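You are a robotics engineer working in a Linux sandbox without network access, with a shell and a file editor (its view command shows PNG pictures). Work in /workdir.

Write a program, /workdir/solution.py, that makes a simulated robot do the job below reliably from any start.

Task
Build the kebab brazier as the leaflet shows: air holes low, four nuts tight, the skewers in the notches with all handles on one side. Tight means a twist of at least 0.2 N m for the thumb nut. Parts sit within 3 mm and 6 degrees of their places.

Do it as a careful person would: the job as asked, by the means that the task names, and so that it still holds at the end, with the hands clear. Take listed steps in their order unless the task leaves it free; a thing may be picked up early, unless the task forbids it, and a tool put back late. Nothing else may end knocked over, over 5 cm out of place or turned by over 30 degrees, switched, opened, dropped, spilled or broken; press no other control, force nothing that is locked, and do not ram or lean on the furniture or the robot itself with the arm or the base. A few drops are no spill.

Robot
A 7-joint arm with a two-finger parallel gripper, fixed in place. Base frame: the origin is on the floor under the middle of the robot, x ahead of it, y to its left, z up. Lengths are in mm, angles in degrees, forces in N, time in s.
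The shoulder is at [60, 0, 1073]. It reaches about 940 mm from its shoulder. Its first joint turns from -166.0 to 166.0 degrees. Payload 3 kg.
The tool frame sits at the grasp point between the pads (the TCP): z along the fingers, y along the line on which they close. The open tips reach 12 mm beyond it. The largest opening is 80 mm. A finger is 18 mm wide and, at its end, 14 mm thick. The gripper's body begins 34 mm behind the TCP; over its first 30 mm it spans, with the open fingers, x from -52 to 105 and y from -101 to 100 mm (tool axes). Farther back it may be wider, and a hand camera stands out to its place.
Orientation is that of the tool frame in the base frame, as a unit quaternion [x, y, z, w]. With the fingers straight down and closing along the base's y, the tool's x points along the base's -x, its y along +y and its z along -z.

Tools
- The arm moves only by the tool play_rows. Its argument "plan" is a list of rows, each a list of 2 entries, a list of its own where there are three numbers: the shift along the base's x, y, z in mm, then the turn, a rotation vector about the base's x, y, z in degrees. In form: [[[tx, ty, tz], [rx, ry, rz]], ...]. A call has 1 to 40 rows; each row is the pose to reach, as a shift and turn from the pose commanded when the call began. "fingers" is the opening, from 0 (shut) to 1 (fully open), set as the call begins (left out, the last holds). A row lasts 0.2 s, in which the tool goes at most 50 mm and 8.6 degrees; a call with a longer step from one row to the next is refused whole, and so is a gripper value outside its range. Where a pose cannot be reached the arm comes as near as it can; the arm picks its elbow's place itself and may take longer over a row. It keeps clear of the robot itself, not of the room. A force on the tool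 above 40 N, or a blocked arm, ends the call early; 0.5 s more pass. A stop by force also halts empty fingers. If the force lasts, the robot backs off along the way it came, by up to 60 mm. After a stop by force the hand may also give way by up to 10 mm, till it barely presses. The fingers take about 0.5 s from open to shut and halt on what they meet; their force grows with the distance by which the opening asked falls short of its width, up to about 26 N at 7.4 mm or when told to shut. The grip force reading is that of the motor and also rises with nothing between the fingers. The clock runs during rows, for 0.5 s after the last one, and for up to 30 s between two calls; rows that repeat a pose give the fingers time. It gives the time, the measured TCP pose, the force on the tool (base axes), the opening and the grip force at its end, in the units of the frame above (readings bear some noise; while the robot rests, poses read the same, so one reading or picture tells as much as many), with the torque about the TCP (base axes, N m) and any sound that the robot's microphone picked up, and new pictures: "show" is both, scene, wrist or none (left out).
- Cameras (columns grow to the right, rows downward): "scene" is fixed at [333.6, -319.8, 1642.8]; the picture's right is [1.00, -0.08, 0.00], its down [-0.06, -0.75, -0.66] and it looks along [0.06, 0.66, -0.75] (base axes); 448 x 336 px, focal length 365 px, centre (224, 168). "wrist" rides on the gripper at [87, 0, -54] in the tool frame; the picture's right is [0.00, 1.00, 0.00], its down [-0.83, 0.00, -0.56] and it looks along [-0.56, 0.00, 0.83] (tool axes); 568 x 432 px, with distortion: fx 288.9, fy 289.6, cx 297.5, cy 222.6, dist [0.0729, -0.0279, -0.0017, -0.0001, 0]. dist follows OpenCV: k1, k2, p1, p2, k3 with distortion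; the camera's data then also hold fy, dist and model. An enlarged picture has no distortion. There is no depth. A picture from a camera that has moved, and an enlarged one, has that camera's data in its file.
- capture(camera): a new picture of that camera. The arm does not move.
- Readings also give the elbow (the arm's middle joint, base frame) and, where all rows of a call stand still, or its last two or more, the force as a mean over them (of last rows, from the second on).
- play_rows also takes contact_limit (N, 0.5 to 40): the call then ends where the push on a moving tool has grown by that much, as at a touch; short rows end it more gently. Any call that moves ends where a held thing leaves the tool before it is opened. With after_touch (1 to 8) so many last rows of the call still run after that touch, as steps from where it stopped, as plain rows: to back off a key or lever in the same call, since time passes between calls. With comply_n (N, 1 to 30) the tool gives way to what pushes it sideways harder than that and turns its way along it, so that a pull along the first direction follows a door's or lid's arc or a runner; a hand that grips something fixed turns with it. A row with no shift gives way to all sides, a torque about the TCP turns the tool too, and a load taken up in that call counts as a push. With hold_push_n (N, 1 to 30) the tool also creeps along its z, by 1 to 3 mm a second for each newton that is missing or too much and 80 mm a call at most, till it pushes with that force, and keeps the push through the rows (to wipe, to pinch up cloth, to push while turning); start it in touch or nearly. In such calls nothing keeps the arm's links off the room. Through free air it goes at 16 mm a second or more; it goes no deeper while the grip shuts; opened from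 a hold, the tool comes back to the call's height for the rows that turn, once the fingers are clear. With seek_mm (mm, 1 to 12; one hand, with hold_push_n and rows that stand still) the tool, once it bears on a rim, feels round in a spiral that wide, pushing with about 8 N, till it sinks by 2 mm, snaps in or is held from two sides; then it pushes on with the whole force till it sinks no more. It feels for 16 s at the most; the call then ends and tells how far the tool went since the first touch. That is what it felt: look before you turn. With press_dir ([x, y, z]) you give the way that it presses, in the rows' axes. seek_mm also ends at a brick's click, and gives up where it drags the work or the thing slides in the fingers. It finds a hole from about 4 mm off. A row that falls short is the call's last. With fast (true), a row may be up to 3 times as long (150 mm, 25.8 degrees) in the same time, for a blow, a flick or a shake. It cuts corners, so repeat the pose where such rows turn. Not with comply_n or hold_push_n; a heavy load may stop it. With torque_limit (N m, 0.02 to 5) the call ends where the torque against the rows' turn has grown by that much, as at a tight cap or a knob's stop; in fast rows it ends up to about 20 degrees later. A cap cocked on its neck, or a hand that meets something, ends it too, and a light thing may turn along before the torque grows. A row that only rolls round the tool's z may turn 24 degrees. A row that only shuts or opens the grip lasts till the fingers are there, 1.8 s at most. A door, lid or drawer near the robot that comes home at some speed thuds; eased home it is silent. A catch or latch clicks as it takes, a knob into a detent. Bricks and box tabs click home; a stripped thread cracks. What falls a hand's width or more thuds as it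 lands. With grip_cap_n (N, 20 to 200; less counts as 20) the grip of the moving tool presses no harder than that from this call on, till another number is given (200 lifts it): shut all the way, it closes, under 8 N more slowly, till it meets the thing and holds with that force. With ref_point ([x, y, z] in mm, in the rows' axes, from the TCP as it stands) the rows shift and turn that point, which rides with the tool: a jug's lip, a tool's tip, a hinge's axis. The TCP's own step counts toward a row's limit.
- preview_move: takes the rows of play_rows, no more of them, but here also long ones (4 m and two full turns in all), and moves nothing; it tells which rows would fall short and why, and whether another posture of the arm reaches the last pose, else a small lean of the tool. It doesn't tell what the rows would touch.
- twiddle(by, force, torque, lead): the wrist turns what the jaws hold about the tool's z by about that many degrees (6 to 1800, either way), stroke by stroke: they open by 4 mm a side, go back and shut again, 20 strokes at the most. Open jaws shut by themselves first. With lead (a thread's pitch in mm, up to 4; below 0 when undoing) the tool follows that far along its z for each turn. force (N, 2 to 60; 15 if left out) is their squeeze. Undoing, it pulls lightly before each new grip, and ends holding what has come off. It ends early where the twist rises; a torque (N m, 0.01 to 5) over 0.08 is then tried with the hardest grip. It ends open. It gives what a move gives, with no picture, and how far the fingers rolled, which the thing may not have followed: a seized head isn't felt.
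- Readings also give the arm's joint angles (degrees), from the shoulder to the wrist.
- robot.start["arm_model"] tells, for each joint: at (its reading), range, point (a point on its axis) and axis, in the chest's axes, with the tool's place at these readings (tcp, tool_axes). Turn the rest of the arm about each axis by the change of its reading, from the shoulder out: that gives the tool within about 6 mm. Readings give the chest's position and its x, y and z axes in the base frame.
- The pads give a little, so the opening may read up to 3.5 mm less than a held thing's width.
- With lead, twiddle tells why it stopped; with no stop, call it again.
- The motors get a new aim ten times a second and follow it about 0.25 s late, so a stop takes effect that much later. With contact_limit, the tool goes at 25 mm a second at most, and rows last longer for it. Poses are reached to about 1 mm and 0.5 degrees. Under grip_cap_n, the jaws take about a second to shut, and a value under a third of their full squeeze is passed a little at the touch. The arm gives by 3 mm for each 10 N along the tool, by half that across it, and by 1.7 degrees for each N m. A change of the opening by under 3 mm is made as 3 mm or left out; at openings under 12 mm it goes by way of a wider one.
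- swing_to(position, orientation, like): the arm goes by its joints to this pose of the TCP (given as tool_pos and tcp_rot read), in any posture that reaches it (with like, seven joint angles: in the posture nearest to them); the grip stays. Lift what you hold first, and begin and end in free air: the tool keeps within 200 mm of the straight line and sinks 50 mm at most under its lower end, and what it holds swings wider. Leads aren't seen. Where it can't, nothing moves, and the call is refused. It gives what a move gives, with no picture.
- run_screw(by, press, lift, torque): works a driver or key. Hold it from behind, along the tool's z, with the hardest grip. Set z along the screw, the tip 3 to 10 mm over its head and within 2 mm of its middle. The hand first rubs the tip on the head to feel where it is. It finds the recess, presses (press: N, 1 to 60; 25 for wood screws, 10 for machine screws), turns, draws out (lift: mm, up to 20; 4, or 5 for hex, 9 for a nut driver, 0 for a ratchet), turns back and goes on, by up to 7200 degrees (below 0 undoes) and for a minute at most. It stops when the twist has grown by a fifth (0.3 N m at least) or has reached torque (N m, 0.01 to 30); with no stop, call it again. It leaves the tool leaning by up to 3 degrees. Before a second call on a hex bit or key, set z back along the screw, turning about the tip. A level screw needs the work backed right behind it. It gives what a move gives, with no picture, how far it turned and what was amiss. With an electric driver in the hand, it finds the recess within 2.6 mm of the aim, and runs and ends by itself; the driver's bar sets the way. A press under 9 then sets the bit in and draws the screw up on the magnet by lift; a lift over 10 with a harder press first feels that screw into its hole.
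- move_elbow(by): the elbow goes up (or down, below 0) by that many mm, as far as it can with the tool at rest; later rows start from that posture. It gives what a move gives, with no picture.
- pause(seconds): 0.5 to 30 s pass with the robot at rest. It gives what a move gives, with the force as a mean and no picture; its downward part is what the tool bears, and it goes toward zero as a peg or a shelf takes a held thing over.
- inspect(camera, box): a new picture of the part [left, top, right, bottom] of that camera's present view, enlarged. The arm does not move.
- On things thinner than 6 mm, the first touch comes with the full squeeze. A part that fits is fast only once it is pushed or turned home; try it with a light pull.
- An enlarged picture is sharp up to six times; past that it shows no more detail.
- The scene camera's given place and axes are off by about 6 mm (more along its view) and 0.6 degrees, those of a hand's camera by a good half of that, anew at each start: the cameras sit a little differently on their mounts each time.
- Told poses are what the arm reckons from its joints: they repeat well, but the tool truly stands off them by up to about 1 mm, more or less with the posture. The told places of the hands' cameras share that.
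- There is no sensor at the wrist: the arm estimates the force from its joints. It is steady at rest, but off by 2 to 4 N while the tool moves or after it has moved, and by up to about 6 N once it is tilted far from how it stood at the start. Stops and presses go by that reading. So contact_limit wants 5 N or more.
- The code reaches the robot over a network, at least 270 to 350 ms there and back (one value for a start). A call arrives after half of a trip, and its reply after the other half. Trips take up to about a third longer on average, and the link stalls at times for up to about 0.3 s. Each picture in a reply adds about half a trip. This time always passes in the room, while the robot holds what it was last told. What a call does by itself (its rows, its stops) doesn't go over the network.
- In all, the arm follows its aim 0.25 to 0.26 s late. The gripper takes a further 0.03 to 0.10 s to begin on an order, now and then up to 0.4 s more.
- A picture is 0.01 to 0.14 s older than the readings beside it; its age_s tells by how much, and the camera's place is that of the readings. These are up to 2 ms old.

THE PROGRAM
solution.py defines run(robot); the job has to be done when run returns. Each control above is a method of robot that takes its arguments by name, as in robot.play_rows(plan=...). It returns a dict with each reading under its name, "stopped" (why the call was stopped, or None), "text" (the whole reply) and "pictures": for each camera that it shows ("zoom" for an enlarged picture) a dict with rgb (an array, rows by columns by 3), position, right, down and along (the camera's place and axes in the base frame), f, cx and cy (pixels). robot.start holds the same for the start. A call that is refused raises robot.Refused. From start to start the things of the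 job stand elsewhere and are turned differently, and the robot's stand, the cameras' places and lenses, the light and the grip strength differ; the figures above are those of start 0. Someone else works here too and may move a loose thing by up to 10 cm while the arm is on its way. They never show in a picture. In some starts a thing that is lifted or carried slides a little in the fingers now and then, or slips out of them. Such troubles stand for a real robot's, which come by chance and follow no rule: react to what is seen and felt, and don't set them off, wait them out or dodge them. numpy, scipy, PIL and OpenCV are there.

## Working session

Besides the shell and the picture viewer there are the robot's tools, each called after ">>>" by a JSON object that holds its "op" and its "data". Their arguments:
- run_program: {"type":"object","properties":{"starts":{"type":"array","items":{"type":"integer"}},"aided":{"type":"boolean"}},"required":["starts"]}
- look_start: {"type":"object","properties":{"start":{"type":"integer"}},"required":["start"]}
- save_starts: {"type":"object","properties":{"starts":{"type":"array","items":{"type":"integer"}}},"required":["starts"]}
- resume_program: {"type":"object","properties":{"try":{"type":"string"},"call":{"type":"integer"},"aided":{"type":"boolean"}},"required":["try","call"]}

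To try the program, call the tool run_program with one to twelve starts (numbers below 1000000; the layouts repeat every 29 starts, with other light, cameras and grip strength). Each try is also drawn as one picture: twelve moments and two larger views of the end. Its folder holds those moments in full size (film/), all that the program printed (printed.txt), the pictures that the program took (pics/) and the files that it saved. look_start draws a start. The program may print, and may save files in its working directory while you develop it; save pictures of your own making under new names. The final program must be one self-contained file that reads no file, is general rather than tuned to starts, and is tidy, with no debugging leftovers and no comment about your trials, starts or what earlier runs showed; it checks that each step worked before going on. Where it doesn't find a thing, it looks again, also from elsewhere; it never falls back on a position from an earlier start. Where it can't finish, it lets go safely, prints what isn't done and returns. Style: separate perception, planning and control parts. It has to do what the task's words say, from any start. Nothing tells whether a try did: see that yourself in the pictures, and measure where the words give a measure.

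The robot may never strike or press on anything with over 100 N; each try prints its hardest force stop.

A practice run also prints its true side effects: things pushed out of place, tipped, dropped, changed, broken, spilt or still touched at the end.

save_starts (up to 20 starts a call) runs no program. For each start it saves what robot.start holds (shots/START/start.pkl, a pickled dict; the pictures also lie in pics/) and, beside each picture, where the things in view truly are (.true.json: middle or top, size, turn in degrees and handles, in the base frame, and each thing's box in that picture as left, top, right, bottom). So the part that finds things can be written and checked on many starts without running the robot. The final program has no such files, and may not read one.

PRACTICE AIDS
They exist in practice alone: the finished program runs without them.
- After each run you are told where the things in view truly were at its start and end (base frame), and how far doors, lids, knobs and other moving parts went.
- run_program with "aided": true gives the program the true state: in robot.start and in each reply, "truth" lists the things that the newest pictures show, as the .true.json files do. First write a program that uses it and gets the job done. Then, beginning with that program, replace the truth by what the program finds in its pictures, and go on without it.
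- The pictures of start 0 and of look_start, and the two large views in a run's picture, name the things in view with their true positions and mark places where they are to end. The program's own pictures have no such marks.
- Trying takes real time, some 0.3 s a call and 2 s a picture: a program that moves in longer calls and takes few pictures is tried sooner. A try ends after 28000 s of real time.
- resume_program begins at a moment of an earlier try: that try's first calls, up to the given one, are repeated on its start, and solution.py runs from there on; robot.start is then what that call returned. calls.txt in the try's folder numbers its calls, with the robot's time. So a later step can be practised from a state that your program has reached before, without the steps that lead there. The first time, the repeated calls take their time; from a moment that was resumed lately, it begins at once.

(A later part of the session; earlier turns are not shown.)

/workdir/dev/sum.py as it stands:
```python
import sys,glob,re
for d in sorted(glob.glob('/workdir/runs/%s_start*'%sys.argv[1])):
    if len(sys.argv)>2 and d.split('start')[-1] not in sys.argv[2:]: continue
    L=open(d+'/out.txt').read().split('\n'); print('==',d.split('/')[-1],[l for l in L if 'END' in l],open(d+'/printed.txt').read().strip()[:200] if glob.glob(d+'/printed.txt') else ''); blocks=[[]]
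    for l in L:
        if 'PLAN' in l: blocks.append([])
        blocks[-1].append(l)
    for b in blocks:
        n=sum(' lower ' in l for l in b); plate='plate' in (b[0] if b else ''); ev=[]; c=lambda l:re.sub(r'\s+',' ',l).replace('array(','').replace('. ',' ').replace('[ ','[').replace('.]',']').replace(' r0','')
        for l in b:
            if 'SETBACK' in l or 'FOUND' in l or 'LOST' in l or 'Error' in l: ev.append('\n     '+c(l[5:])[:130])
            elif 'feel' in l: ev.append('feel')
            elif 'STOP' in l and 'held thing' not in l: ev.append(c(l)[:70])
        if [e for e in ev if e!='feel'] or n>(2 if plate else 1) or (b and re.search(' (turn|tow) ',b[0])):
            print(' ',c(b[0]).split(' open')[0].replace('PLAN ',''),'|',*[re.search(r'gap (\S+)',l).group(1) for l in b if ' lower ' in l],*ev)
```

>>> {"op": "run_program", "data": {"starts": [3,7,12,15,18,29], "aided": true}}

```text
start 3: the program ran to its end; ended at 903 s after 510 calls; force stops 0; side effects: none; picture: runs/029_start3/film.png
truly, at the start (base frame, mm): corner post middle [105.0, 503.0, 771.0], turned 134.0 degrees; corner post middle [385.0, 354.0, 771.0], turned 38.0 degrees; corner post middle [531.0, 156.0, 771.0], turned -106.0 degrees; corner post middle [393.0, 430.0, 771.0], turned 93.0 degrees; long plate middle [359.0, 748.0, 775.0], turned -53.0 degrees; short plate middle [287.0, 773.0, 775.0], turned -53.0 degrees; notched rail middle [123.0, 553.0, 749.0], turned -42.0 degrees; long plate middle [392.0, 774.0, 775.0], turned -53.0 degrees; short plate middle [364.0, 672.0, 775.0], turned -53.0 degrees; notched rail middle [222.0, 529.0, 749.0], turned -49.0 degrees; coal grate middle [300.0, 612.0, 766.0], turned 131.0 degrees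; short skewer middle [792.0, 83.0, 746.0], turned 124.0 degrees; short skewer middle [613.0, 294.0, 746.0], turned -34.0 degrees; short skewer middle [770.0, 316.0, 764.0], turned -53.0 degrees; short skewer middle [756.0, 198.0, 764.0], turned -45.0 degrees; short skewer middle [787.0, 167.0, 764.0], turned -45.0 degrees
truly, at the end (base frame, mm): corner post middle [400.0, 491.0, 789.0], turned 45.0 degrees; corner post middle [477.0, 569.0, 789.0], turned 44.0 degrees; corner post middle [565.0, 330.0, 789.0], turned -135.0 degrees; corner post middle [641.0, 409.0, 789.0], turned 136.0 degrees; long plate middle [482.0, 411.0, 788.0], turned -44.0 degrees; short plate middle [439.0, 530.0, 788.0], turned 46.0 degrees; notched rail middle [482.0, 411.0, 829.0], turned -44.0 degrees; long plate middle [559.0, 489.0, 788.0], turned -44.0 degrees; short plate middle [604.0, 370.0, 788.0], turned -134.0 degrees; notched rail middle [559.0, 490.0, 829.0], turned -44.0 degrees; coal grate middle [521.0, 450.0, 784.0], turned 136.0 degrees; short skewer middle [558.0, 379.0, 829.0], turned -45.0 degrees; short skewer middle [451.0, 487.0, 829.0], turned -44.0 degrees; short skewer middle [478.0, 461.0, 829.0], turned -44.0 degrees; short skewer middle [505.0, 434.0, 829.0], turned -45.0 degrees; short skewer middle [532.0, 407.0, 829.0], turned -44.0 degrees

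start 7: the program ran to its end; ended at 1254 s after 652 calls; force stops 0; side effects: none; picture: runs/029_start7/film.png
truly, at the start (base frame, mm): corner post middle [122.0, 743.0, 771.0], turned -62.0 degrees; corner post middle [444.0, 221.0, 771.0], turned 30.0 degrees; corner post middle [409.0, 351.0, 771.0], turned -118.0 degrees; corner post middle [490.0, 254.0, 771.0], turned 102.0 degrees; long plate middle [371.0, 701.0, 775.0], turned -55.0 degrees; short plate middle [300.0, 729.0, 775.0], turned -55.0 degrees; notched rail middle [102.0, 535.0, 749.0], turned 138.0 degrees; long plate middle [405.0, 725.0, 775.0], turned -55.0 degrees; short plate middle [374.0, 625.0, 775.0], turned -55.0 degrees; notched rail middle [164.0, 565.0, 749.0], turned -49.0 degrees; coal grate middle [253.0, 611.0, 766.0], turned -42.0 degrees; short skewer middle [719.0, 312.0, 764.0], turned -52.0 degrees; short skewer middle [865.0, 128.0, 746.0], turned -41.0 degrees; short skewer middle [774.0, 243.0, 764.0], turned -52.0 degrees; short skewer middle [803.0, 308.0, 766.0], turned 127.0 degrees; short skewer middle [844.0, 221.0, 764.0], turned 122.0 degrees
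truly, at the end (base frame, mm): corner post middle [563.0, 331.0, 789.0], turned -134.0 degrees; corner post middle [640.0, 411.0, 789.0], turned -44.0 degrees; corner post middle [474.0, 571.0, 789.0], turned -44.0 degrees; corner post middle [397.0, 491.0, 789.0], turned 46.0 degrees; long plate middle [481.0, 412.0, 788.0], turned -44.0 degrees; short plate middle [435.0, 530.0, 788.0], turned 46.0 degrees; notched rail middle [482.0, 411.0, 829.0], turned 136.0 degrees; long plate middle [557.0, 490.0, 788.0], turned -44.0 degrees; short plate middle [603.0, 372.0, 788.0], turned -134.0 degrees; notched rail middle [557.0, 491.0, 829.0], turned -44.0 degrees; coal grate middle [519.0, 451.0, 784.0], turned -44.0 degrees; short skewer middle [475.0, 459.0, 829.0], turned -44.0 degrees; short skewer middle [504.0, 435.0, 829.0], turned -44.0 degrees; short skewer middle [450.0, 488.0, 829.0], turned -44.0 degrees; short skewer middle [531.0, 408.0, 829.0], turned -44.0 degrees; short skewer middle [558.0, 381.0, 829.0], turned -44.0 degrees

start 12: the program ran to its end; ended at 895 s after 523 calls; force stops 0; side effects: none; picture: runs/029_start12/film.png
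truly, at the start (base frame, mm): corner post middle [449.0, 347.0, 771.0], turned -144.0 degrees; corner post middle [598.0, 647.0, 771.0], turned -10.0 degrees; corner post middle [481.0, 388.0, 771.0], turned 21.0 degrees; corner post middle [355.0, 519.0, 771.0], turned 173.0 degrees; long plate middle [396.0, 726.0, 775.0], turned -55.0 degrees; short plate middle [326.0, 755.0, 775.0], turned -55.0 degrees; notched rail middle [182.0, 549.0, 749.0], turned -40.0 degrees; long plate middle [431.0, 750.0, 775.0], turned -55.0 degrees; short plate middle [398.0, 650.0, 775.0], turned -55.0 degrees; notched rail middle [217.0, 592.0, 749.0], turned -45.0 degrees; coal grate middle [265.0, 656.0, 766.0], turned -41.0 degrees; short skewer middle [728.0, 389.0, 764.0], turned -58.0 degrees; short skewer middle [752.0, 352.0, 764.0], turned -58.0 degrees; short skewer middle [775.0, 314.0, 764.0], turned -58.0 degrees; short skewer middle [838.0, 157.0, 746.0], turned 62.0 degrees; short skewer middle [626.0, 141.0, 746.0], turned 41.0 degrees
truly, at the end (base frame, mm): corner post middle [599.0, 367.0, 789.0], turned 135.0 degrees; corner post middle [515.0, 607.0, 789.0], turned 45.0 degrees; corner post middle [677.0, 445.0, 789.0], turned -45.0 degrees; corner post middle [437.0, 530.0, 789.0], turned -45.0 degrees; long plate middle [519.0, 448.0, 788.0], turned -45.0 degrees; short plate middle [475.0, 569.0, 788.0], turned 45.0 degrees; notched rail middle [518.0, 449.0, 829.0], turned -45.0 degrees; long plate middle [596.0, 526.0, 788.0], turned -45.0 degrees; short plate middle [639.0, 406.0, 788.0], turned -135.0 degrees; notched rail middle [596.0, 526.0, 829.0], turned -45.0 degrees; coal grate middle [557.0, 488.0, 784.0], turned -45.0 degrees;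 short skewer middle [539.0, 470.0, 830.0], turned -45.0 degrees; short skewer middle [566.0, 442.0, 829.0], turned -45.0 degrees; short skewer middle [485.0, 523.0, 829.0], turned -45.0 degrees; short skewer middle [594.0, 416.0, 829.0], turned -45.0 degrees; short skewer middle [512.0, 495.0, 829.0], turned -45.0 degrees

start 15: the program ran to its end; ended at 1239 s after 525 calls; force stops 0; side effects: none; picture: runs/029_start15/film.png
truly, at the start (base frame, mm): corner post middle [666.0, 585.0, 771.0], turned 39.0 degrees; corner post middle [652.0, 539.0, 771.0], turned 25.0 degrees; corner post middle [504.0, 366.0, 771.0], turned 0.0 degrees; corner post middle [496.0, 281.0, 771.0], turned 128.0 degrees; long plate middle [409.0, 735.0, 775.0], turned -22.0 degrees; short plate middle [334.0, 720.0, 775.0], turned -22.0 degrees; notched rail middle [180.0, 546.0, 749.0], turned -37.0 degrees; long plate middle [425.0, 774.0, 775.0], turned -22.0 degrees; short plate middle [452.0, 672.0, 775.0], turned -22.0 degrees; notched rail middle [230.0, 577.0, 749.0], turned -44.0 degrees; coal grate middle [253.0, 663.0, 766.0], turned -44.0 degrees; short skewer middle [678.0, 354.0, 764.0], turned -42.0 degrees; short skewer middle [711.0, 325.0, 764.0], turned -42.0 degrees; short skewer middle [744.0, 295.0, 764.0], turned -42.0 degrees; short skewer middle [777.0, 266.0, 764.0], turned -42.0 degrees; short skewer middle [856.0, 98.0, 746.0], turned -67.0 degrees
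truly, at the end (base frame, mm): corner post middle [678.0, 445.0, 789.0], turned 135.0 degrees; corner post middle [437.0, 529.0, 789.0], turned -135.0 degrees; corner post middle [515.0, 607.0, 789.0], turned -45.0 degrees; corner post middle [599.0, 366.0, 789.0], turned 135.0 degrees; long plate middle [519.0, 448.0, 788.0], turned -45.0 degrees; short plate middle [329.0, 712.0, 761.0], turned -24.0 degrees; notched rail middle [180.0, 546.0, 749.0], turned -37.0 degrees; long plate middle [596.0, 526.0, 788.0], turned 135.0 degrees; short plate middle [449.0, 660.0, 761.0], turned -24.0 degrees; notched rail middle [230.0, 577.0, 749.0], turned -44.0 degrees; coal grate middle [242.0, 647.0, 766.0], turned -43.0 degrees; short skewer middle [678.0, 354.0, 764.0], turned -42.0 degrees; short skewer middle [711.0, 325.0, 764.0], turned -42.0 degrees; short skewer middle [744.0, 295.0, 764.0], turned -42.0 degrees; short skewer middle [777.0, 266.0, 764.0], turned -42.0 degrees; short skewer middle [856.0, 98.0, 746.0], turned -67.0 degrees
Not done: no short plate can be taken

start 18: the program ran to its end; ended at 956 s after 528 calls; force stops 0; side effects: none; picture: runs/029_start18/film.png
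truly, at the start (base frame, mm): corner post middle [475.0, 769.0, 771.0], turned 8.0 degrees; corner post middle [620.0, 626.0, 771.0], turned 62.0 degrees; corner post middle [421.0, 583.0, 771.0], turned -104.0 degrees; corner post middle [505.0, 266.0, 771.0], turned 51.0 degrees; long plate middle [361.0, 746.0, 775.0], turned -45.0 degrees; short plate middle [286.0, 762.0, 775.0], turned -45.0 degrees; notched rail middle [168.0, 545.0, 749.0], turned -46.0 degrees; long plate middle [391.0, 775.0, 775.0], turned -45.0 degrees; short plate middle [376.0, 671.0, 775.0], turned -45.0 degrees; notched rail middle [214.0, 608.0, 749.0], turned -45.0 degrees; coal grate middle [275.0, 648.0, 766.0], turned -44.0 degrees; short skewer middle [706.0, 373.0, 764.0], turned -56.0 degrees; short skewer middle [730.0, 337.0, 764.0], turned -56.0 degrees; short skewer middle [755.0, 300.0, 764.0], turned -56.0 degrees; short skewer middle [780.0, 264.0, 764.0], turned -56.0 degrees; short skewer middle [803.0, 130.0, 746.0], turned -86.0 degrees
truly, at the end (base frame, mm): corner post middle [514.0, 607.0, 789.0], turned -135.0 degrees; corner post middle [677.0, 445.0, 789.0], turned 134.0 degrees; corner post middle [437.0, 529.0, 789.0], turned -135.0 degrees; corner post middle [600.0, 366.0, 789.0], turned 45.0 degrees; long plate middle [518.0, 448.0, 788.0], turned -45.0 degrees; short plate middle [476.0, 568.0, 788.0], turned 45.0 degrees; notched rail middle [519.0, 448.0, 829.0], turned -45.0 degrees; long plate middle [596.0, 526.0, 788.0], turned -45.0 degrees; short plate middle [639.0, 406.0, 788.0], turned -135.0 degrees; notched rail middle [597.0, 525.0, 829.0], turned -45.0 degrees; coal grate middle [557.0, 487.0, 784.0], turned -45.0 degrees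; short skewer middle [541.0, 469.0, 829.0], turned -45.0 degrees; short skewer middle [597.0, 417.0, 829.0], turned -45.0 degrees; short skewer middle [487.0, 523.0, 829.0], turned -45.0 degrees; short skewer middle [515.0, 497.0, 829.0], turned -45.0 degrees; short skewer middle [568.0, 443.0, 829.0], turned -45.0 degrees

start 29: the program ran to its end; ended at 774 s after 465 calls; force stops 0; side effects: none; picture: runs/029_start29/film.png
truly, at the start (base frame, mm): corner post middle [287.0, 336.0, 771.0], turned -158.0 degrees; corner post middle [423.0, 654.0, 771.0], turned -127.0 degrees; corner post middle [183.0, 349.0, 771.0], turned -143.0 degrees; corner post middle [464.0, 529.0, 771.0], turned 22.0 degrees; long plate middle [212.0, 778.0, 775.0], turned -50.0 degrees; short plate middle [138.0, 800.0, 775.0], turned -50.0 degrees; notched rail middle [4.0, 521.0, 749.0], turned -48.0 degrees; long plate middle [244.0, 805.0, 775.0], turned -50.0 degrees; short plate middle [221.0, 702.0, 775.0], turned -50.0 degrees; notched rail middle [51.0, 549.0, 749.0], turned -47.0 degrees; coal grate middle [103.0, 623.0, 766.0], turned -36.0 degrees; short skewer middle [498.0, 275.0, 764.0], turned -46.0 degrees; short skewer middle [696.0, 111.0, 746.0], turned -28.0 degrees; short skewer middle [592.0, 257.0, 764.0], turned -47.0 degrees; short skewer middle [623.0, 226.0, 764.0], turned -47.0 degrees; short skewer middle [653.0, 194.0, 764.0], turned -47.0 degrees
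truly, at the end (base frame, mm): corner post middle [423.0, 332.0, 789.0], turned -135.0 degrees; corner post middle [338.0, 572.0, 789.0], turned 135.0 degrees; corner post middle [260.0, 494.0, 789.0], turned -135.0 degrees; corner post middle [501.0, 409.0, 789.0], turned 45.0 degrees; long plate middle [341.0, 413.0, 788.0], turned -45.0 degrees; short plate middle [299.0, 532.0, 788.0], turned 45.0 degrees; notched rail middle [342.0, 413.0, 829.0], turned -45.0 degrees; long plate middle [420.0, 491.0, 788.0], turned -45.0 degrees; short plate middle [462.0, 369.0, 788.0], turned 45.0 degrees; notched rail middle [420.0, 490.0, 829.0], turned -45.0 degrees; coal grate middle [381.0, 451.0, 784.0], turned -45.0 degrees; short skewer middle [310.0, 489.0, 829.0], turned -45.0 degrees; short skewer middle [419.0, 382.0, 829.0], turned -45.0 degrees; short skewer middle [338.0, 463.0, 829.0], turned -45.0 degrees; short skewer middle [364.0, 435.0, 829.0], turned -45.0 degrees; short skewer middle [391.0, 409.0, 829.0], turned -45.0 degrees
```

```bash
cd /workdir && python3 dev/sum.py 029 2>&1 | cut -c1-220 | head -150; wc -l src/*.py
```

```text
== 029_start12 [' 894 END cpu 56'] 
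   192 #97 seat post [-166 -120 0] -> [-115 -55 18] w22 x0 p13>p13 t0 cost 5 | 
     SETBACK #108 the post slipped out [[-159., -111., 165])] 
      FOUND post [-158 -110 31] tilt 0 None ERR [0.4 0.6 0.8] yaw 0.5 tilt 0/0
   705 #409 seat skewer [293 -195 6] -> [-38 -24 89] w16 x-70 p-4>p-6 t0 cost 5 | 
     SETBACK #414 the skewer is not where it was [[294., -196., 6])] 
      FOUND skewer [292 -196 8] tilt 1 None ERR [-0.5 1 2.9] yaw -0.2 tilt 1/15
   767 #447 seat skewer [381 -109 6] -> [0 -24 89] w16 x-70 p-4>p-6 t0 cost 5 | 
     SETBACK #452 the skewer is not where it was [[381., -107., 6])] 
      FOUND skewer [380 -107 9] tilt 1 None ERR [-0.1 1.8 3.3] yaw 0.3 tilt 1/30
== 029_start15 ['1238 END cpu 290'] Not done: no short plate can be taken
   242 #122 tow long plate [-279 70 5] -> [-264 33 5] w3 x0 p0 r5>p0 r5 t4 cost 34 |
   352 #178 seat short plate [-189 20 5] -> [115 0 18] w3 x0 p0>p0 t0 cost 1 | 
     SETBACK #188 the short plate slipped out [[-189., 15., 161])] 
      FOUND short plate [-199 44 22] tilt 92 None ERR [0.1 0.6 0.7] yaw -0.1 tilt 92/90
   398 #201 seat short plate [-309 -26 5] -> [115 0 18] w3 x0 p0>p0 t0 cost 1 | -2.2 23.3 8.5 11.5 66.5 66.1 12.3 67.0 66.3 12.3 66.8 67.3 29.2 83.2 68.2 -3.7 16.0 6.7 18.7 18.4 18.8 18.8 18.5 18.0 18.6 18.8 23.6 
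     SETBACK #305 the short plate does not go in [[-264., 35., 11])] 
      FOUND grate [-336 -110 25] tilt 0 None ERR [-0.2 -0.1 -0.9] yaw -0.3 tilt 0/0 
      FOUND short plate [-320 -1 22] tilt 91 None ERR [1.2 0.1 1 ] yaw 0.2 tilt 91/90 
      FOUND short plate [-320 -2 22] tilt 92 None ERR [0.9 0.2 0.6] yaw 0.1 tilt 92/90 
     SETBACK #333 no short plate can be taken [[-200., 46., 22]), [-320., -2., 22])] 
      FOUND short plate [-199 46 22] tilt 92 None ERR [-0 0.4 0.6] yaw 0.5 tilt 92/90 
      FOUND short plate [-320 -1 22] tilt 92 None ERR [1.1 0.2 0.7] yaw 0.1 tilt 92/90 
     SETBACK #357 no short plate can be taken [[-200., 46., 22]), [-320., -1., 22])] 
      FOUND short plate [-199 46 22] tilt 92 None ERR [0.1 0.3 0.7] yaw 0.5 tilt 92/90 
      FOUND short plate [-320 -1 22] tilt 92 None ERR [1.1 0.2 0.7] yaw 0.1 tilt 92/90 
     SETBACK #381 no short plate can be taken [[-200., 46., 22]), [-320., -1., 22])] 
      FOUND short plate [-199 46 22] tilt 92 None ERR [-0.1 0.2 0.9] yaw 0.5 tilt 92/90 
      FOUND short plate [-320 -1 22] tilt 92 None ERR [1.1 0.2 0.4] yaw 0.1 tilt 92/90 
     SETBACK #405 no short plate can be taken [[-200., 46., 22]), [-320., -1., 22])] 
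      FOUND short plate [-199 46 22] tilt 92 None ERR [0 0.3 0.6] yaw 0.5 tilt 92/90 
      FOUND short plate [-320 -1 22] tilt 92 None ERR [1.1 0.3 0.5] yaw 0.1 tilt 92/90 
     SETBACK #429 no short plate can be taken [[-200., 46., 22]), [-320., -1., 22])] 
      FOUND short plate [-199 46 22] tilt 92 None ERR [0.1 0.3 0.7] yaw 0.5 tilt 92/90 
      FOUND short plate [-320 -1 22] tilt 92 None ERR [1.2 0 0.7] yaw 0.1 tilt 92/90 
     SETBACK #453 no short plate can be taken [[-199., 46., 22]), [-320., -1., 22])] 
      FOUND short plate [-199 46 22] tilt 92 None ERR [-0.1 0.3 0.5] yaw 0.5 tilt 92/90 
      FOUND short plate [-320 -1 22] tilt 92 None ERR [1 0.2 0.6] yaw 0.1 tilt 92/90 
     SETBACK #477 no short plate can be taken [[-200., 46., 22]), [-320., -1., 22])] 
      FOUND short plate [-199 46 22] tilt 92 None ERR [0.1 0.2 0.8] yaw 0.4 tilt 92/90 
      FOUND short plate [-320 -1 22] tilt 92 None ERR [1.2 0.1 0.5] yaw 0.1 tilt 92/90 
     SETBACK #501 no short plate can be taken [[-200., 46., 22]), [-320., -1., 22])] 
      FOUND short plate [-199 46 22] tilt 92 None ERR [0 0.4 0.5] yaw 0.5 tilt 92/90 
      FOUND short plate [-320 -1 22] tilt 92 None ERR [1.1 0.1 0.4] yaw 0.2 tilt 92/90 
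     SETBACK #525 no short plate can be taken [[-199., 46., 22]), [-320., -1., 22])]
== 029_start18 [' 956 END cpu 105'] 
   303 #156 tow long plate [-321 44 5] -> [-322 19 5] w3 x0 p-13>p-13 t0 cost 17 |
   855 #471 seat skewer [426 -79 6] -> [38 -24 89] w16 x-70 p-4>p-6 t0 cost 5 | 
     SETBACK #476 the skewer is not where it was [[426., -79., 6])] 
      FOUND skewer [426 -79 7] tilt 1 None ERR [0.4 -0.8 1.1] yaw -0.2 tilt 1/15
== 029_start29 [' 774 END cpu 41'] 
   58 #39 seat post [4 113 0] -> [115 55 18] w22 x0 p-13>p-13 t0 cost 5 | 
     SETBACK #48 the post slipped out [[5., 115., 53])] 
      FOUND post [4 114 31] tilt 0 None ERR [0.2 0.2 0.1] yaw -0.2 tilt 0/0
== 029_start3 [' 903 END cpu 61'] 
   114 #59 seat post [-28 -165 0] -> [-115 55 18] w22 x0 p-13>p-13 t0 cost 5 | 37.7  160 STOP play_rows stopped in row 3: it sank and bears again, or is h feel
   163 #80 seat post [215 -203 0] -> [115 -55 18] w22 x0 p13>p13 t0 cost 5 | 
     SETBACK #89 the post slipped out [[215., -204., 54])] 
      FOUND post [215 -202 31] tilt 0 None ERR [0.4 0.5 0.4] yaw 0.1 tilt 0/0
   316 #165 seat long plate [-318 141 5] -> [0 55 18] w3 x36 p-6 r4>p-6 t0 cost 13 | 
     SETBACK #174 the long plate slipped out [[-317., 138., 57])] 
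      FOUND long plate [-317 141 30] tilt 0 rack ERR [0.2 0.8 -4.4] yaw 0.4 tilt 0/0
   471 #255 seat grate [-271 -39 0] -> [0 -0 18] w8 x0 p0>p0 t0 cost 0 | 
     SETBACK #260 the grate is not where it was [[-272., -39., 26])] 
      FOUND grate [-352 -57 26] tilt 0 None ERR [-0.8 0.2 -0.1] yaw 0.4 tilt 0/0
   587 #314 seat rail [-356 -204 0] -> [0 -55 80] w6 x0 p0>p0 t0 cost 2 | 18.7  619 STOP play_rows stopped in row 3: it sank and bears again, or is h feel
== 029_start7 ['1254 END cpu 168'] 
   250 #141 seat long plate [-275 111 5] -> [-0 55 18] w3 x27 p0>p0 t0 cost 2 | 
     SETBACK #146 the long plate is not where it was [[-274., 111., 35])] 
      FOUND long plate [-276 113 31] tilt 176 rack ERR [1.3 1.5 -3.8] yaw 0.4 tilt 176/0 
     SETBACK #160 no long plate can be taken [[-276., 113., 31])] 
      FOUND long plate [-276 113 31] tilt 177 rack ERR [1.4 1.4 -3.5] yaw 0.4 tilt 177/0 
     SETBACK #172 no long plate can be taken [[-276., 113., 31])] 
      FOUND long plate [-276 113 31] tilt 177 rack ERR [1.5 1.2 -4 ] yaw 0.4 tilt 177/0 
     SETBACK #184 no long plate can be taken [[-276., 113., 31])] 
      FOUND long plate [-276 112 31] tilt 178 rack ERR [1.1 0.9 -3.4] yaw 0.4 tilt 178/0 
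     SETBACK #196 no long plate can be taken [[-276., 112., 31])] 
      FOUND long plate [-276 112 30] tilt 177 rack ERR [1.3 1.3 -4.6] yaw 0.4 tilt 177/0 
     SETBACK #208 no long plate can be taken [[-276., 112., 30])] 
      FOUND long plate [-276 112 30] tilt 177 rack ERR [1.1 1.4 -4.2] yaw 0.4 tilt 177/0 
     SETBACK #220 no long plate can be taken [[-276., 112., 30])] 
      FOUND long plate [-276 110 31] tilt 1 rack ERR [-0.4 -0.3 -3.9] yaw 0.4 tilt 1/0
   565 #254 seat short plate [-227 18 5] -> [115 0 18] w3 x0 p0>p0 t0 cost 1 | -2.1 16.6 8.7 10.6 65.2 64.9 9.1 64.1 62.5 9.5 64.0 64.0 26.7 66.1 65.3 -3.0 4.4
   660 #316 seat short plate [-353 39 5] -> [-115 0 18] w3 x0 p0>p0 t0 cost 1 | 
     SETBACK #321 the short plate is not where it was [[-353., 39., 35])] 
      FOUND short plate [-353 38 36] tilt 2 rack ERR [-0 -0.8 1.4] yaw 0.2 tilt 2/0
   767 #377 seat rail [-333 -172 0] -> [-0 55 80] w6 x0 p0>p0 t0 cost 2 | 7.1  798 STOP play_rows stopped in row 3: it sank and bears again, or is h feel
   832 #418 seat nut [-77 -174 0] -> [115 -55 86] w26 x0 p0>p0 t0 cost 0 | 11.8  870 STOP play_rows stopped in row 3: it sank and bears again, or is h feel
   902 #459 seat nut [29 148 0] -> [-115 55 86] w26 x0 p0>p0 t0 cost 5 | 19.5 19.1 18.8 18.5 20.4 21.0  933 STOP play_rows stopped in row 3: it sank and bears again, or is h feel  940 STOP play_rows stopped in row 3: it 
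  1029 #515 seat nut [315 -180 0] -> [115 55 86] w26 x0 p0>p0 t0 cost 0 | 12.8 1061 STOP play_rows stopped in row 3: it sank and bears again, or is h feel
  1158 #593 seat skewer [303 95 26] -> [38 -24 89] w5 x45 p3>p-6 t0 cost 16 | -0.0 
     SETBACK #612 the skewer lies off its place []
    19 src/00_head.py
   191 src/10_geometry.py
    77 src/15_colours.py
   199 src/20_parts.py
   216 src/30_camera.py
    91 src/35_search.py
    74 src/40_calibration.py
   187 src/45_scene.py
    51 src/47_tracking.py
   143 src/48_fallen.py
    83 src/50_kinematics.py
    70 src/55_grips.py
   348 src/60_planner.py
   111 src/70_arm.py
    71 src/75_survey.py
   247 src/80_handler.py
    92 src/90_builder.py
  2270 total
```

```bash
cd /workdir && cat src/00_head.py src/10_geometry.py src/15_colours.py src/20_parts.py
```

```text
"""Builds the kebab brazier of the leaflet. Lengths are in mm, angles in degrees, forces in N."""

from collections import namedtuple
from copy import copy
from itertools import product

import cv2
import numpy as np
from scipy.ndimage import gaussian_filter1d, minimum_filter1d
from scipy.spatial import cKDTree
from scipy.spatial.transform import Rotation


class Setback(Exception):
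    """Something did not work out; the suspects are the things that may no longer be where they were."""

    def __init__(self, reason, *suspects):
        super().__init__(reason)
        self.suspects = suspects
# ----------------------------------------------------------------------------
# Geometry: poses are 4 x 4 matrices, shapes are lists of convex vertex sets
# ----------------------------------------------------------------------------

UP = np.array([0.0, 0.0, 1.0])
CUBE = np.array(list(product((-1.0, 1.0), repeat=3)))


def pose(position=(0, 0, 0), rotation=None):
    result = np.eye(4)
    result[:3, 3] = position
    if rotation is not None:
        result[:3, :3] = rotation
    return result


def shift(x=0.0, y=0.0, z=0.0):
    return pose((x, y, z))


def turn(x=0.0, y=0.0, z=0.0):
    """The pose of a rotation vector in degrees."""
    return pose(rotation=cv2.Rodrigues(np.radians([x, y, z]))[0])


def level_pose(x, y, z, yaw):
    return shift(x, y, z) @ turn(z=yaw)


def nudge(step):
    """The pose of a six-vector: shift in mm, then rotation vector in degrees."""
    return shift(*step[:3]) @ turn(*step[3:6])


def inverse(frame):
    return pose(-frame[:3, :3].T @ frame[:3, 3], frame[:3, :3].T)


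def transform(frame, points):
    return np.asarray(points, float) @ frame[:3, :3].T + frame[:3, 3]


def about(point, frame):
    """A move that is made about a point instead of the origin."""
    return pose(point) @ frame @ pose(np.negative(point))


def rotation_between(start, end):
    """Rotation vector in degrees, base axes, that takes one pose's axes to the other's."""
    return np.degrees(cv2.Rodrigues(end[:3, :3] @ start[:3, :3].T)[0][:, 0])


def distance(first, second):
    return float(np.linalg.norm(first[:3, 3] - second[:3, 3]))


def angle(first, second):
    return float(np.linalg.norm(rotation_between(first, second)))


def blend(start, end, share):
    rotation = turn(*(rotation_between(start, end) * share))[:3, :3] @ start[:3, :3]
    return pose(start[:3, 3] + (end[:3, 3] - start[:3, 3]) * share, rotation)


def bearing(vector):
    return float(np.degrees(np.arctan2(vector[1], vector[0])))


def yaw_of(frame):
    return bearing(frame[:3, 0])


def tilt_of(frame):
    return float(np.degrees(np.arccos(np.clip(frame[2, 2], -1, 1))))


def lean_of(tool):
    """How far the fingers point away from straight down."""
    return 180 - tilt_of(tool)


def roll_of(frame):
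    """How far a pose's y is off the level."""
    return float(np.degrees(np.arcsin(min(abs(frame[2, 1]), 1))))


def heading(degrees):
    return np.array([np.cos(np.radians(degrees)), np.sin(np.radians(degrees)), 0.0])


def wrap(degrees, period=360.0):
    return (degrees + period / 2) % period - period / 2


def unit(vector):
    return vector / (np.linalg.norm(vector, axis=-1, keepdims=True) + 1e-12)


def downward(position, yaw, pitch=0.0, roll=0.0):
    """Tool pose with the fingers down and the camera toward yaw; pitch raises the camera."""
    return level_pose(*position, yaw) @ turn(x=180) @ turn(x=roll) @ turn(y=pitch)


def box(xs, ys, zs):
    return np.array([(x, y, z) for x in xs for y in ys for z in zs], float)


def lathe(*rings, centre=(0, 0), sides=24):
    """A convex solid of revolution about z, from (radius, z) rings."""
    angles = np.arange(sides) * 2 * np.pi / sides
    return np.vstack([np.c_[centre[0] + radius * np.cos(angles), centre[1] + radius * np.sin(angles),
                            np.full(sides, z)] for radius, z in rings])


def placed(frame, shape):
    return [transform(frame, piece) for piece in shape]


def both(value):
    return (-value, value)


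def spaced(low, high, step):
    return np.linspace(low, high, int(np.ceil(abs(high - low) / step - 1e-6)) + 1)


class Solid:
    """A union of boxes, for telling what touches and what hides a point."""

    def __init__(self, frames, halves):
        self.frames = np.reshape(frames, (-1, 4, 4))
        self.halves = np.reshape(halves, (-1, 3))

    @classmethod
    def of(cls, *extents):
        extents = np.array(extents, float)
        return cls([pose(extent.mean(1)) for extent in extents], np.ptp(extents, axis=2) / 2)

    @classmethod
    def union(cls, solids):
        solids = [cls([], []), *solids]
        return cls(np.vstack([solid.frames for solid in solids]), np.vstack([solid.halves for solid in solids]))

    def __add__(self, other):
        return Solid.union([self, other])

    def at(self, frame):
        return Solid(frame @ self.frames, self.halves)

    def grown(self, margin):
        return Solid(self.frames, np.maximum(self.halves + margin, 0))

    def local(self, points):
        return (np.reshape(points, (1, -1, 3)) - self.frames[:, None, :3, 3]) @ self.frames[:, :3, :3]

    def corners(self):
        return list((CUBE * self.halves[:, None]) @ self.frames[:, :3, :3].swapaxes(1, 2) + self.frames[:, None, :3, 3])

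    def skin(self, step):
        """Points all over the surface."""
        points = []
        for frame, half in zip(self.frames, self.halves):
            lines = [spaced(-size, size, step) for size in half]
            for axis in range(3):
                points.append(transform(frame, box(*lines[:axis], both(half[axis]), *lines[axis + 1:])))
        return np.unique(np.round(np.vstack(points), 2), axis=0)

    def gap(self, columns):
        """The least distance to any of the points (3 x n); below 0 if one lies inside."""
        axes = self.frames[:, :3, :3].swapaxes(1, 2)
        beyond = np.abs(axes @ columns - axes @ self.frames[:, :3, 3:]) - self.halves[:, :, None]
        depth = beyond.max(1).min(initial=np.inf)
        return float(depth if depth <= 0 else np.sqrt((np.maximum(beyond, 0) ** 2).sum(1).min(initial=np.inf)))

    def contains(self, points):
        return np.any(np.all(np.abs(self.local(points)) <= self.halves[:, None], axis=2), axis=0)

    def hides(self, eye, points, margin=0.0):
        start = self.local(eye)
        way = self.local(points) - start + 1e-9
        reach = (self.halves[:, None] + margin) / np.abs(way)
        enter, leave = (-start / way - reach).max(2), (-start / way + reach).min(2)
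        return np.any((enter < leave) & (enter < 1) & (leave > 0), axis=0)


NOTHING = Solid.union([])


def lowest(solid):
    return np.vstack(solid.corners())[:, 2].min()
# ----------------------------------------------------------------------------
# Colours, in pictures that are balanced to make the table a neutral 1
# ----------------------------------------------------------------------------

Colour = namedtuple("Colour", "likeness contrast")


def ramp(value, none, full):
    return np.clip((value - none) / (full - none), 0, 1)


def excess(rgb, first, second):
    return (rgb[..., first] - rgb[..., second]) / (rgb[..., first] + rgb[..., second] + 0.08)


def tinted(rgb, lowest, highest, strength):
    """Likeness to a warm colour whose hue (0 red, 90 yellow) lies in a range."""
    reddish, yellowish = excess(rgb, 0, 1), excess(rgb, 1, 2)
    hue = np.degrees(np.arctan2(yellowish, reddish))
    return (ramp(np.hypot(reddish, yellowish), 0.6 * strength, strength)
            * ramp(hue, lowest - 4, lowest + 4) * ramp(hue, highest + 4, highest - 4))


def logarithm(rgb):
    return np.log(np.maximum(rgb, 0) + 0.05)


def darkness(rgb):
    return -logarithm(rgb.mean(-1)) / 1.4


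def gleam(rgb):
    """Likeness to a thin line that is colder and lighter than both its sides."""
    return ramp(cv2.morphologyEx(excess(rgb, 2, 0) - 0.3 * darkness(rgb), cv2.MORPH_TOPHAT, np.ones((9, 9))), 0.03, 0.15)


def dots(rgb):
    """Likeness to a small spot that differs from what lies round it on every side."""
    strokes = [np.ones((1, 15), np.uint8), np.ones((15, 1), np.uint8), np.eye(11, dtype=np.uint8),
               np.eye(11, dtype=np.uint8)[::-1]]
    spots = [np.min([cv2.morphologyEx(image, hat, stroke) for stroke in strokes], axis=0)
             for image in (darkness(rgb), 1.5 * excess(rgb, 0, 2)) for hat in (cv2.MORPH_TOPHAT, cv2.MORPH_BLACKHAT)]
    return ramp(np.max(spots, axis=0), 0.015, 0.07)


def stripes(rgb):
    """Likeness to close bars that are not of wood."""
    ridges = cv2.morphologyEx(darkness(rgb), cv2.MORPH_CLOSE, np.ones((9, 9))) - darkness(rgb)
    ridges = ramp(ridges, 0.03, 0.1) * ramp(excess(rgb, 0, 2), 0.25, 0.15)
    return ramp(cv2.GaussianBlur(ridges, (0, 0), 4), 0.15, 0.35)


def glinting(measure):
    """A measure with the pale highlights in it filled in."""
    disc = cv2.getStructuringElement(cv2.MORPH_ELLIPSE, (15, 15))

    def filled(rgb):
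        plain = measure(rgb).astype(np.float32)
        return plain + ramp(rgb.mean(-1), 0.9, 1.1) * (cv2.morphologyEx(plain, cv2.MORPH_CLOSE, disc) - plain)

    return filled


BLACK = Colour(lambda rgb: ramp(rgb.mean(-1), 0.62, 0.45) * ramp(excess(rgb, 0, 2), 0.15, 0.05), darkness)
IRON = Colour(stripes, lambda rgb: 3 * excess(rgb, 2, 0) + 0.3 * darkness(rgb))
SHEEN = Colour(None, lambda rgb: -2 * darkness(rgb))
INK = Colour(lambda rgb: ramp(rgb.mean(-1), 0.75, 0.5), darkness)
RED = Colour(lambda rgb: tinted(rgb, -40, 30, 0.3), lambda rgb: 2 * excess(rgb, 0, 1))
BROWN = Colour(lambda rgb: tinted(rgb, 33, 60, 0.2), lambda rgb: 2.5 * excess(rgb, 0, 1) + 0.5 * darkness(rgb))
WOOD = Colour(lambda rgb: tinted(rgb, 50, 82, 0.22), lambda rgb: 1.8 * excess(rgb, 0, 2) + 0.3 * darkness(rgb))
BRASS = Colour(glinting(lambda rgb: tinted(rgb, 72, 100, 0.2)),
               glinting(lambda rgb: 0.7 * np.tanh(4 * excess(rgb, 1, 2))))
STEEL = Colour(lambda rgb: ramp(excess(rgb, 2, 0), 0.02, 0.06) * ramp(rgb.mean(-1), 0.3, 0.45),
               lambda rgb: 2.5 * excess(rgb, 2, 0))
GLEAM = Colour(gleam, STEEL.contrast)
HOLE = Colour(dots, None)
MIRROR = Colour(None, None)
# ----------------------------------------------------------------------------
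# The things of the job. Each has its origin under its middle and x along its length.
# ----------------------------------------------------------------------------

Feature = namedtuple("Feature", "shape colour")
Patch = namedtuple("Patch", "solid colour")
CORNERS = [(1, 1), (-1, 1), (-1, -1), (1, -1)]
ROD_X, ROD_Y, ROD_TOP = 115.0, 55.0, 100.0
FLOOR = 18.0
WALL = 62.0
NOTCH_PITCH = 38.0
SLOT_PITCH, SLOT_FLOOR = 42.0, 5.0
NUT_TRAVEL = 6.8


class Kind:
    """What one kind of thing takes up, and what shows of it.

    Its features show over the table, its details over the base, and its marks when it has fallen.
    """

    def __init__(self, name, solid, features, patches, folds=2, stances=(np.eye(4),), details=None, marks=None):
        self.name = name
        self.solid = solid
        self.features = features
        self.details = details or features
        self.marks = marks or features
        self.patches = patches
        self.colours = [patch.colour for patch in patches]
        self.folds = folds
        self.stances = list(stances)
        corners = np.vstack(solid.corners())
        self.middle = (corners.min(0) + corners.max(0)) / 2
        self.size = np.ptp(corners, axis=0)
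        self.skin = solid.skin(10.0 if self.size.max() > 300 else 5.0)

    def twins(self, frame):
        """The poses in which the thing looks the same."""
        return [frame @ turn(z=360 * index / self.folds) for index in range(self.folds)]

    def resting(self, attitude):
        """The thing in an attitude, with its middle over the origin and its lowest point at height 0."""
        corners = np.vstack([piece for feature in self.marks for piece in feature.shape])
        return shift(*-transform(attitude, self.middle)[:2], -transform(attitude, corners)[:, 2].min()) @ attitude


class Thing:
    """One thing; its carrier is the base or the rack, if it sits in one of them."""

    def __init__(self, kind, frame, carrier=None):
        self.kind = kind
        self.pose = self.home = frame
        self.carrier = carrier
        self.fallen = self.tight = False
        self.failed_grips = []

    @property
    def centre(self):
        return transform(self.pose, self.kind.middle)

    @property
    def solid(self):
        return self.kind.solid.at(self.pose)

    @property
    def skin(self):
        return transform(self.pose, self.kind.skin)


def base_kind():
    tray = Solid.of((both(130.6), both(71), (13.7, 23.5)))
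    rods = Solid.of(*[((ROD_X * x - 3, ROD_X * x + 3), (ROD_Y * y - 3, ROD_Y * y + 3), (FLOOR, ROD_TOP))
                      for x, y in CORNERS])
    rims = Solid.of(*[extent for side in (-1, 1) for extent in (
        (both(130.6), (side * 67.5, side * 71)[::side], (0, 23.5)), ((side * 127, side * 130.6)[::side], both(71), (0, 23.5)))])
    floor = Solid.of((both(130.6), both(71), (8, FLOOR)))
    return Kind("base", floor + rims + rods, [Feature(tray.corners(), BLACK)], [Patch(tray, BLACK)])


def post_kind():
    tops = [box((3.5, 9.7), (3.5, 9.7), [WALL]) * (x, y, 1) for x, y in CORNERS]
    block = np.vstack([box((5, 8.45), (5, 8.45), [0]), box((2.5, 10.95), (2.5, 10.95), (2.5, 59)), tops[0]])
    sides = Feature([block * (x, y, 1) for x, y in CORNERS] + [lathe((5.7, 0), (5.7, 61))], RED)
    solid = Solid.of((both(11), both(11), (0, WALL)))
    return Kind("post", solid, [sides], [Patch(solid, RED)], folds=4, details=[sides, Feature(tops, MIRROR)])


def plate_kind(name, length, holes):
    solid = Solid.of((both(length / 2), both(1.25), (0, 60)))
    edge = box(both(length / 2), both(1.25), (59.9, 60))
    sheet = np.vstack([box(both(length / 2), both(1.25), (5, 60)), box(both(length / 2 - 2.5), both(1.25), [0])])
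    row = Solid.of(*[((x - 3.5, x + 3.5), both(3.5), (8.5, 15.5)) for x in holes])
    holes = [transform(shift(x, 0, 12) @ turn(x=90), lathe((3.75, 0), sides=12)) for x in holes]
    return Kind(name, solid, [Feature([edge], STEEL), Feature([edge], MIRROR)], [Patch(row, HOLE)],
                details=[Feature([edge], MIRROR), Feature([sheet], MIRROR)],
                marks=[Feature([sheet], MIRROR), Feature(holes, MIRROR)])


def grate_kind():
    bars = Solid.of((both(100), both(42), (0, 12)))
    tops = [box((x - 2, x + 2), both(37.5), [12]) for x in range(-96, 97, 12)]
    sides = [box(both(100), (y - 2, y + 2), [12]) for y in both(40)]
    handle = [transform(shift(0, 0, 47) @ turn(y=90), lathe((4, -23), (4, 23), sides=8))]
    handle += [np.vstack([lathe((4, 12), centre=(24 * side, 0), sides=8), lathe((4, 47), centre=(21 * side, 0), sides=8)])
               for side in (-1, 1)]
    return Kind("grate", bars + Solid.of((both(28), both(4), (12, 51))),
                [Feature(tops + sides, MIRROR), Feature(handle, MIRROR)], [Patch(bars, IRON), Patch(bars, BLACK)],
                details=[Feature(tops, SHEEN), Feature(sides + handle, MIRROR)])


def rail_kind():
    bar = Solid.of((both(127), both(11), (0, 6)))
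    ends = np.r_[-102.5, NOTCH_PITCH * np.arange(-2, 3), 102.5]
    teeth = [np.vstack([box((left + 3.5, right - 3.5), both(3), (6, 13)), box((left + 7.5, right - 7.5), both(3), [18])])
             for left, right in zip(ends, ends[1:])]
    holes = [lathe((3.8, 6), centre=(x, 0), sides=12) for x in both(ROD_X)]
    whole = Feature(bar.corners() + teeth, BLACK)
    return Kind("rail", bar + Solid.of((both(99), both(3), (6, 18))), [whole], [Patch(bar, BLACK)],
                details=[Feature(bar.corners(), MIRROR), Feature(teeth, SHEEN)],
                marks=[whole, Feature(teeth + holes, MIRROR)])


def nut_kind():
    shape = [lathe((13.4, 14.5), (13.4, 24.7), (11, 26)), lathe((6.8, 0), (6.8, 15)), lathe((9, 0), (6.8, 4.5))]
    head = Solid.of((both(13.5), both(8), (14.5, 26)), (both(8), both(13.5), (14.5, 26)))
    return Kind("nut", head + Solid.of((both(8), both(8), (0, 14.5))), [Feature(shape, BRASS)],
                [Patch(head, BRASS)], folds=24, details=[Feature(shape, MIRROR)])


def skewer_kind():
    """Unlike the others, a skewer has its origin on its axis. The point is at +x."""
    handle = Solid.of(((-120, -56), both(8), both(8)))
    blade = Solid.of(((-56, 120), both(2.5), both(2.5)))
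    grip = transform(turn(y=90), lathe((6, -120), (8, -113.5), (8, -60.5), (7, -56)))
    steel = np.vstack([box((-56, 108), both(2.5), both(2.5)), [(120, 0, 0)]])
    stances = [shift(-90, 0, height) @ turn(y=dip) @ shift(90) for height, dip in ((9, 1.9), (24.5, 0), (13, -12))]
    return Kind("skewer", handle + blade, [Feature([grip], BROWN), Feature([steel], MIRROR)],
                [Patch(handle, BROWN)], 1, stances)


def rack_kind():
    bars = Solid.of(*[(both(114), (SLOT_PITCH * slot + side * 2.1, SLOT_PITCH * slot + side * 12)[::side], (0, 22))
                      for slot in (-1, 0, 1) for side in (-1, 1)])
    whole = Solid.of((both(114), both(54), (0, 22)))
    middle_plate = Solid.of((both(108), both(1.5), (64, 65)))
    tops = [corners[corners[:, 2] > 0] for corners in bars.corners()]
    return Kind("rack", bars + Solid.of((both(114), both(54), (0, SLOT_FLOOR))),
                [Feature(whole.corners(), WOOD), Feature(tops, MIRROR)], [Patch(whole, WOOD), Patch(middle_plate, GLEAM)])


def rest_kind():
    bars = Solid.of(*[(both(104), (55 * side - 7, 55 * side + 7), (0, 22)) for side in (-1, 1)],
                    *[((86 * side - 7, 86 * side + 7), both(48), (0, 10)) for side in (-1, 1)])
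    return Kind("skewer rest", bars, [Feature(bars.corners(), WOOD)], [Patch(bars, WOOD)])


def leaflet_kind():
    lean = turn(x=60)
    sheet = Solid.of((both(214), (0, 305), (-4, 0))).at(lean)
    figures = Solid.of(((65, 140), (33, 75), (0, 0)), ((-147, -57), (25, 80), (0, 0))).at(lean)
    face = transform(lean, box(both(214), (0, 305), [0]))
    return Kind("leaflet", sheet, [Feature([face], MIRROR)], [Patch(figures, INK)], folds=1)


BASE, POST, GRATE, RAIL, NUT, SKEWER = base_kind(), post_kind(), grate_kind(), rail_kind(), nut_kind(), skewer_kind()
LONG_PLATE, SHORT_PLATE = plate_kind("long plate", 216, range(-88, 89, 22)), plate_kind("short plate", 96, (-26, 0, 26))
PLATES = (LONG_PLATE, SHORT_PLATE)
RACK, REST, LEAFLET = rack_kind(), rest_kind(), leaflet_kind()
RACK_LOAD = ([(LONG_PLATE, shift(0, y, SLOT_FLOOR)) for y in (0, SLOT_PITCH)]
             + [(SHORT_PLATE, shift(x, -SLOT_PITCH, SLOT_FLOOR)) for x in both(64)])

POST_TOP = FLOOR + WALL
SKEWER_OFFSET = 23.5
SEATS = {POST: [shift(ROD_X * x, ROD_Y * y, FLOOR) for x, y in CORNERS],
         LONG_PLATE: [shift(0, y, FLOOR) for y in both(ROD_Y)],
         SHORT_PLATE: [level_pose(x, 0, FLOOR, 90) for x in both(ROD_X)],
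         GRATE: [shift(0, 0, FLOOR)],
         RAIL: [shift(0, y, POST_TOP) for y in both(ROD_Y)],
         NUT: [shift(ROD_X * x, ROD_Y * y, POST_TOP + 6) for x, y in CORNERS],
         SKEWER: [level_pose(NOTCH_PITCH * notch, -SKEWER_OFFSET, POST_TOP + 9, 90) for notch in range(-2, 3)]}
STEPS = list(SEATS)


def pad_solid(opening):
    return Solid.of(*[(both(9), (side * opening / 2, side * (opening / 2 + 9.1))[::side], (-4.7, 10.05))
                      for side in (-1, 1)])


def finger_solid(opening):
    half = opening / 2
    return Solid.of(*[extent for side in (-1, 1) for extent in (
        (both(9), (side * half, side * (half + 14))[::side], (-5, 12)),
        (both(9), (side * (half + 5), side * (half + 21))[::side], (-15, -5)),
        (both(10), (side * (half + 5), side * (half + 26))[::side], (-34, -15)))])


HAND_BODY = Solid.of((both(24), both(101), (-50, -34)), (both(32), both(101), (-105, -50)),
                     ((-52, -30), both(16), (-72, -35)), ((72, 110), both(16), (-80, -46)),
                     ((30, 80), both(10), (-95, -60)), (both(55), both(55), (-260, -105)))
```

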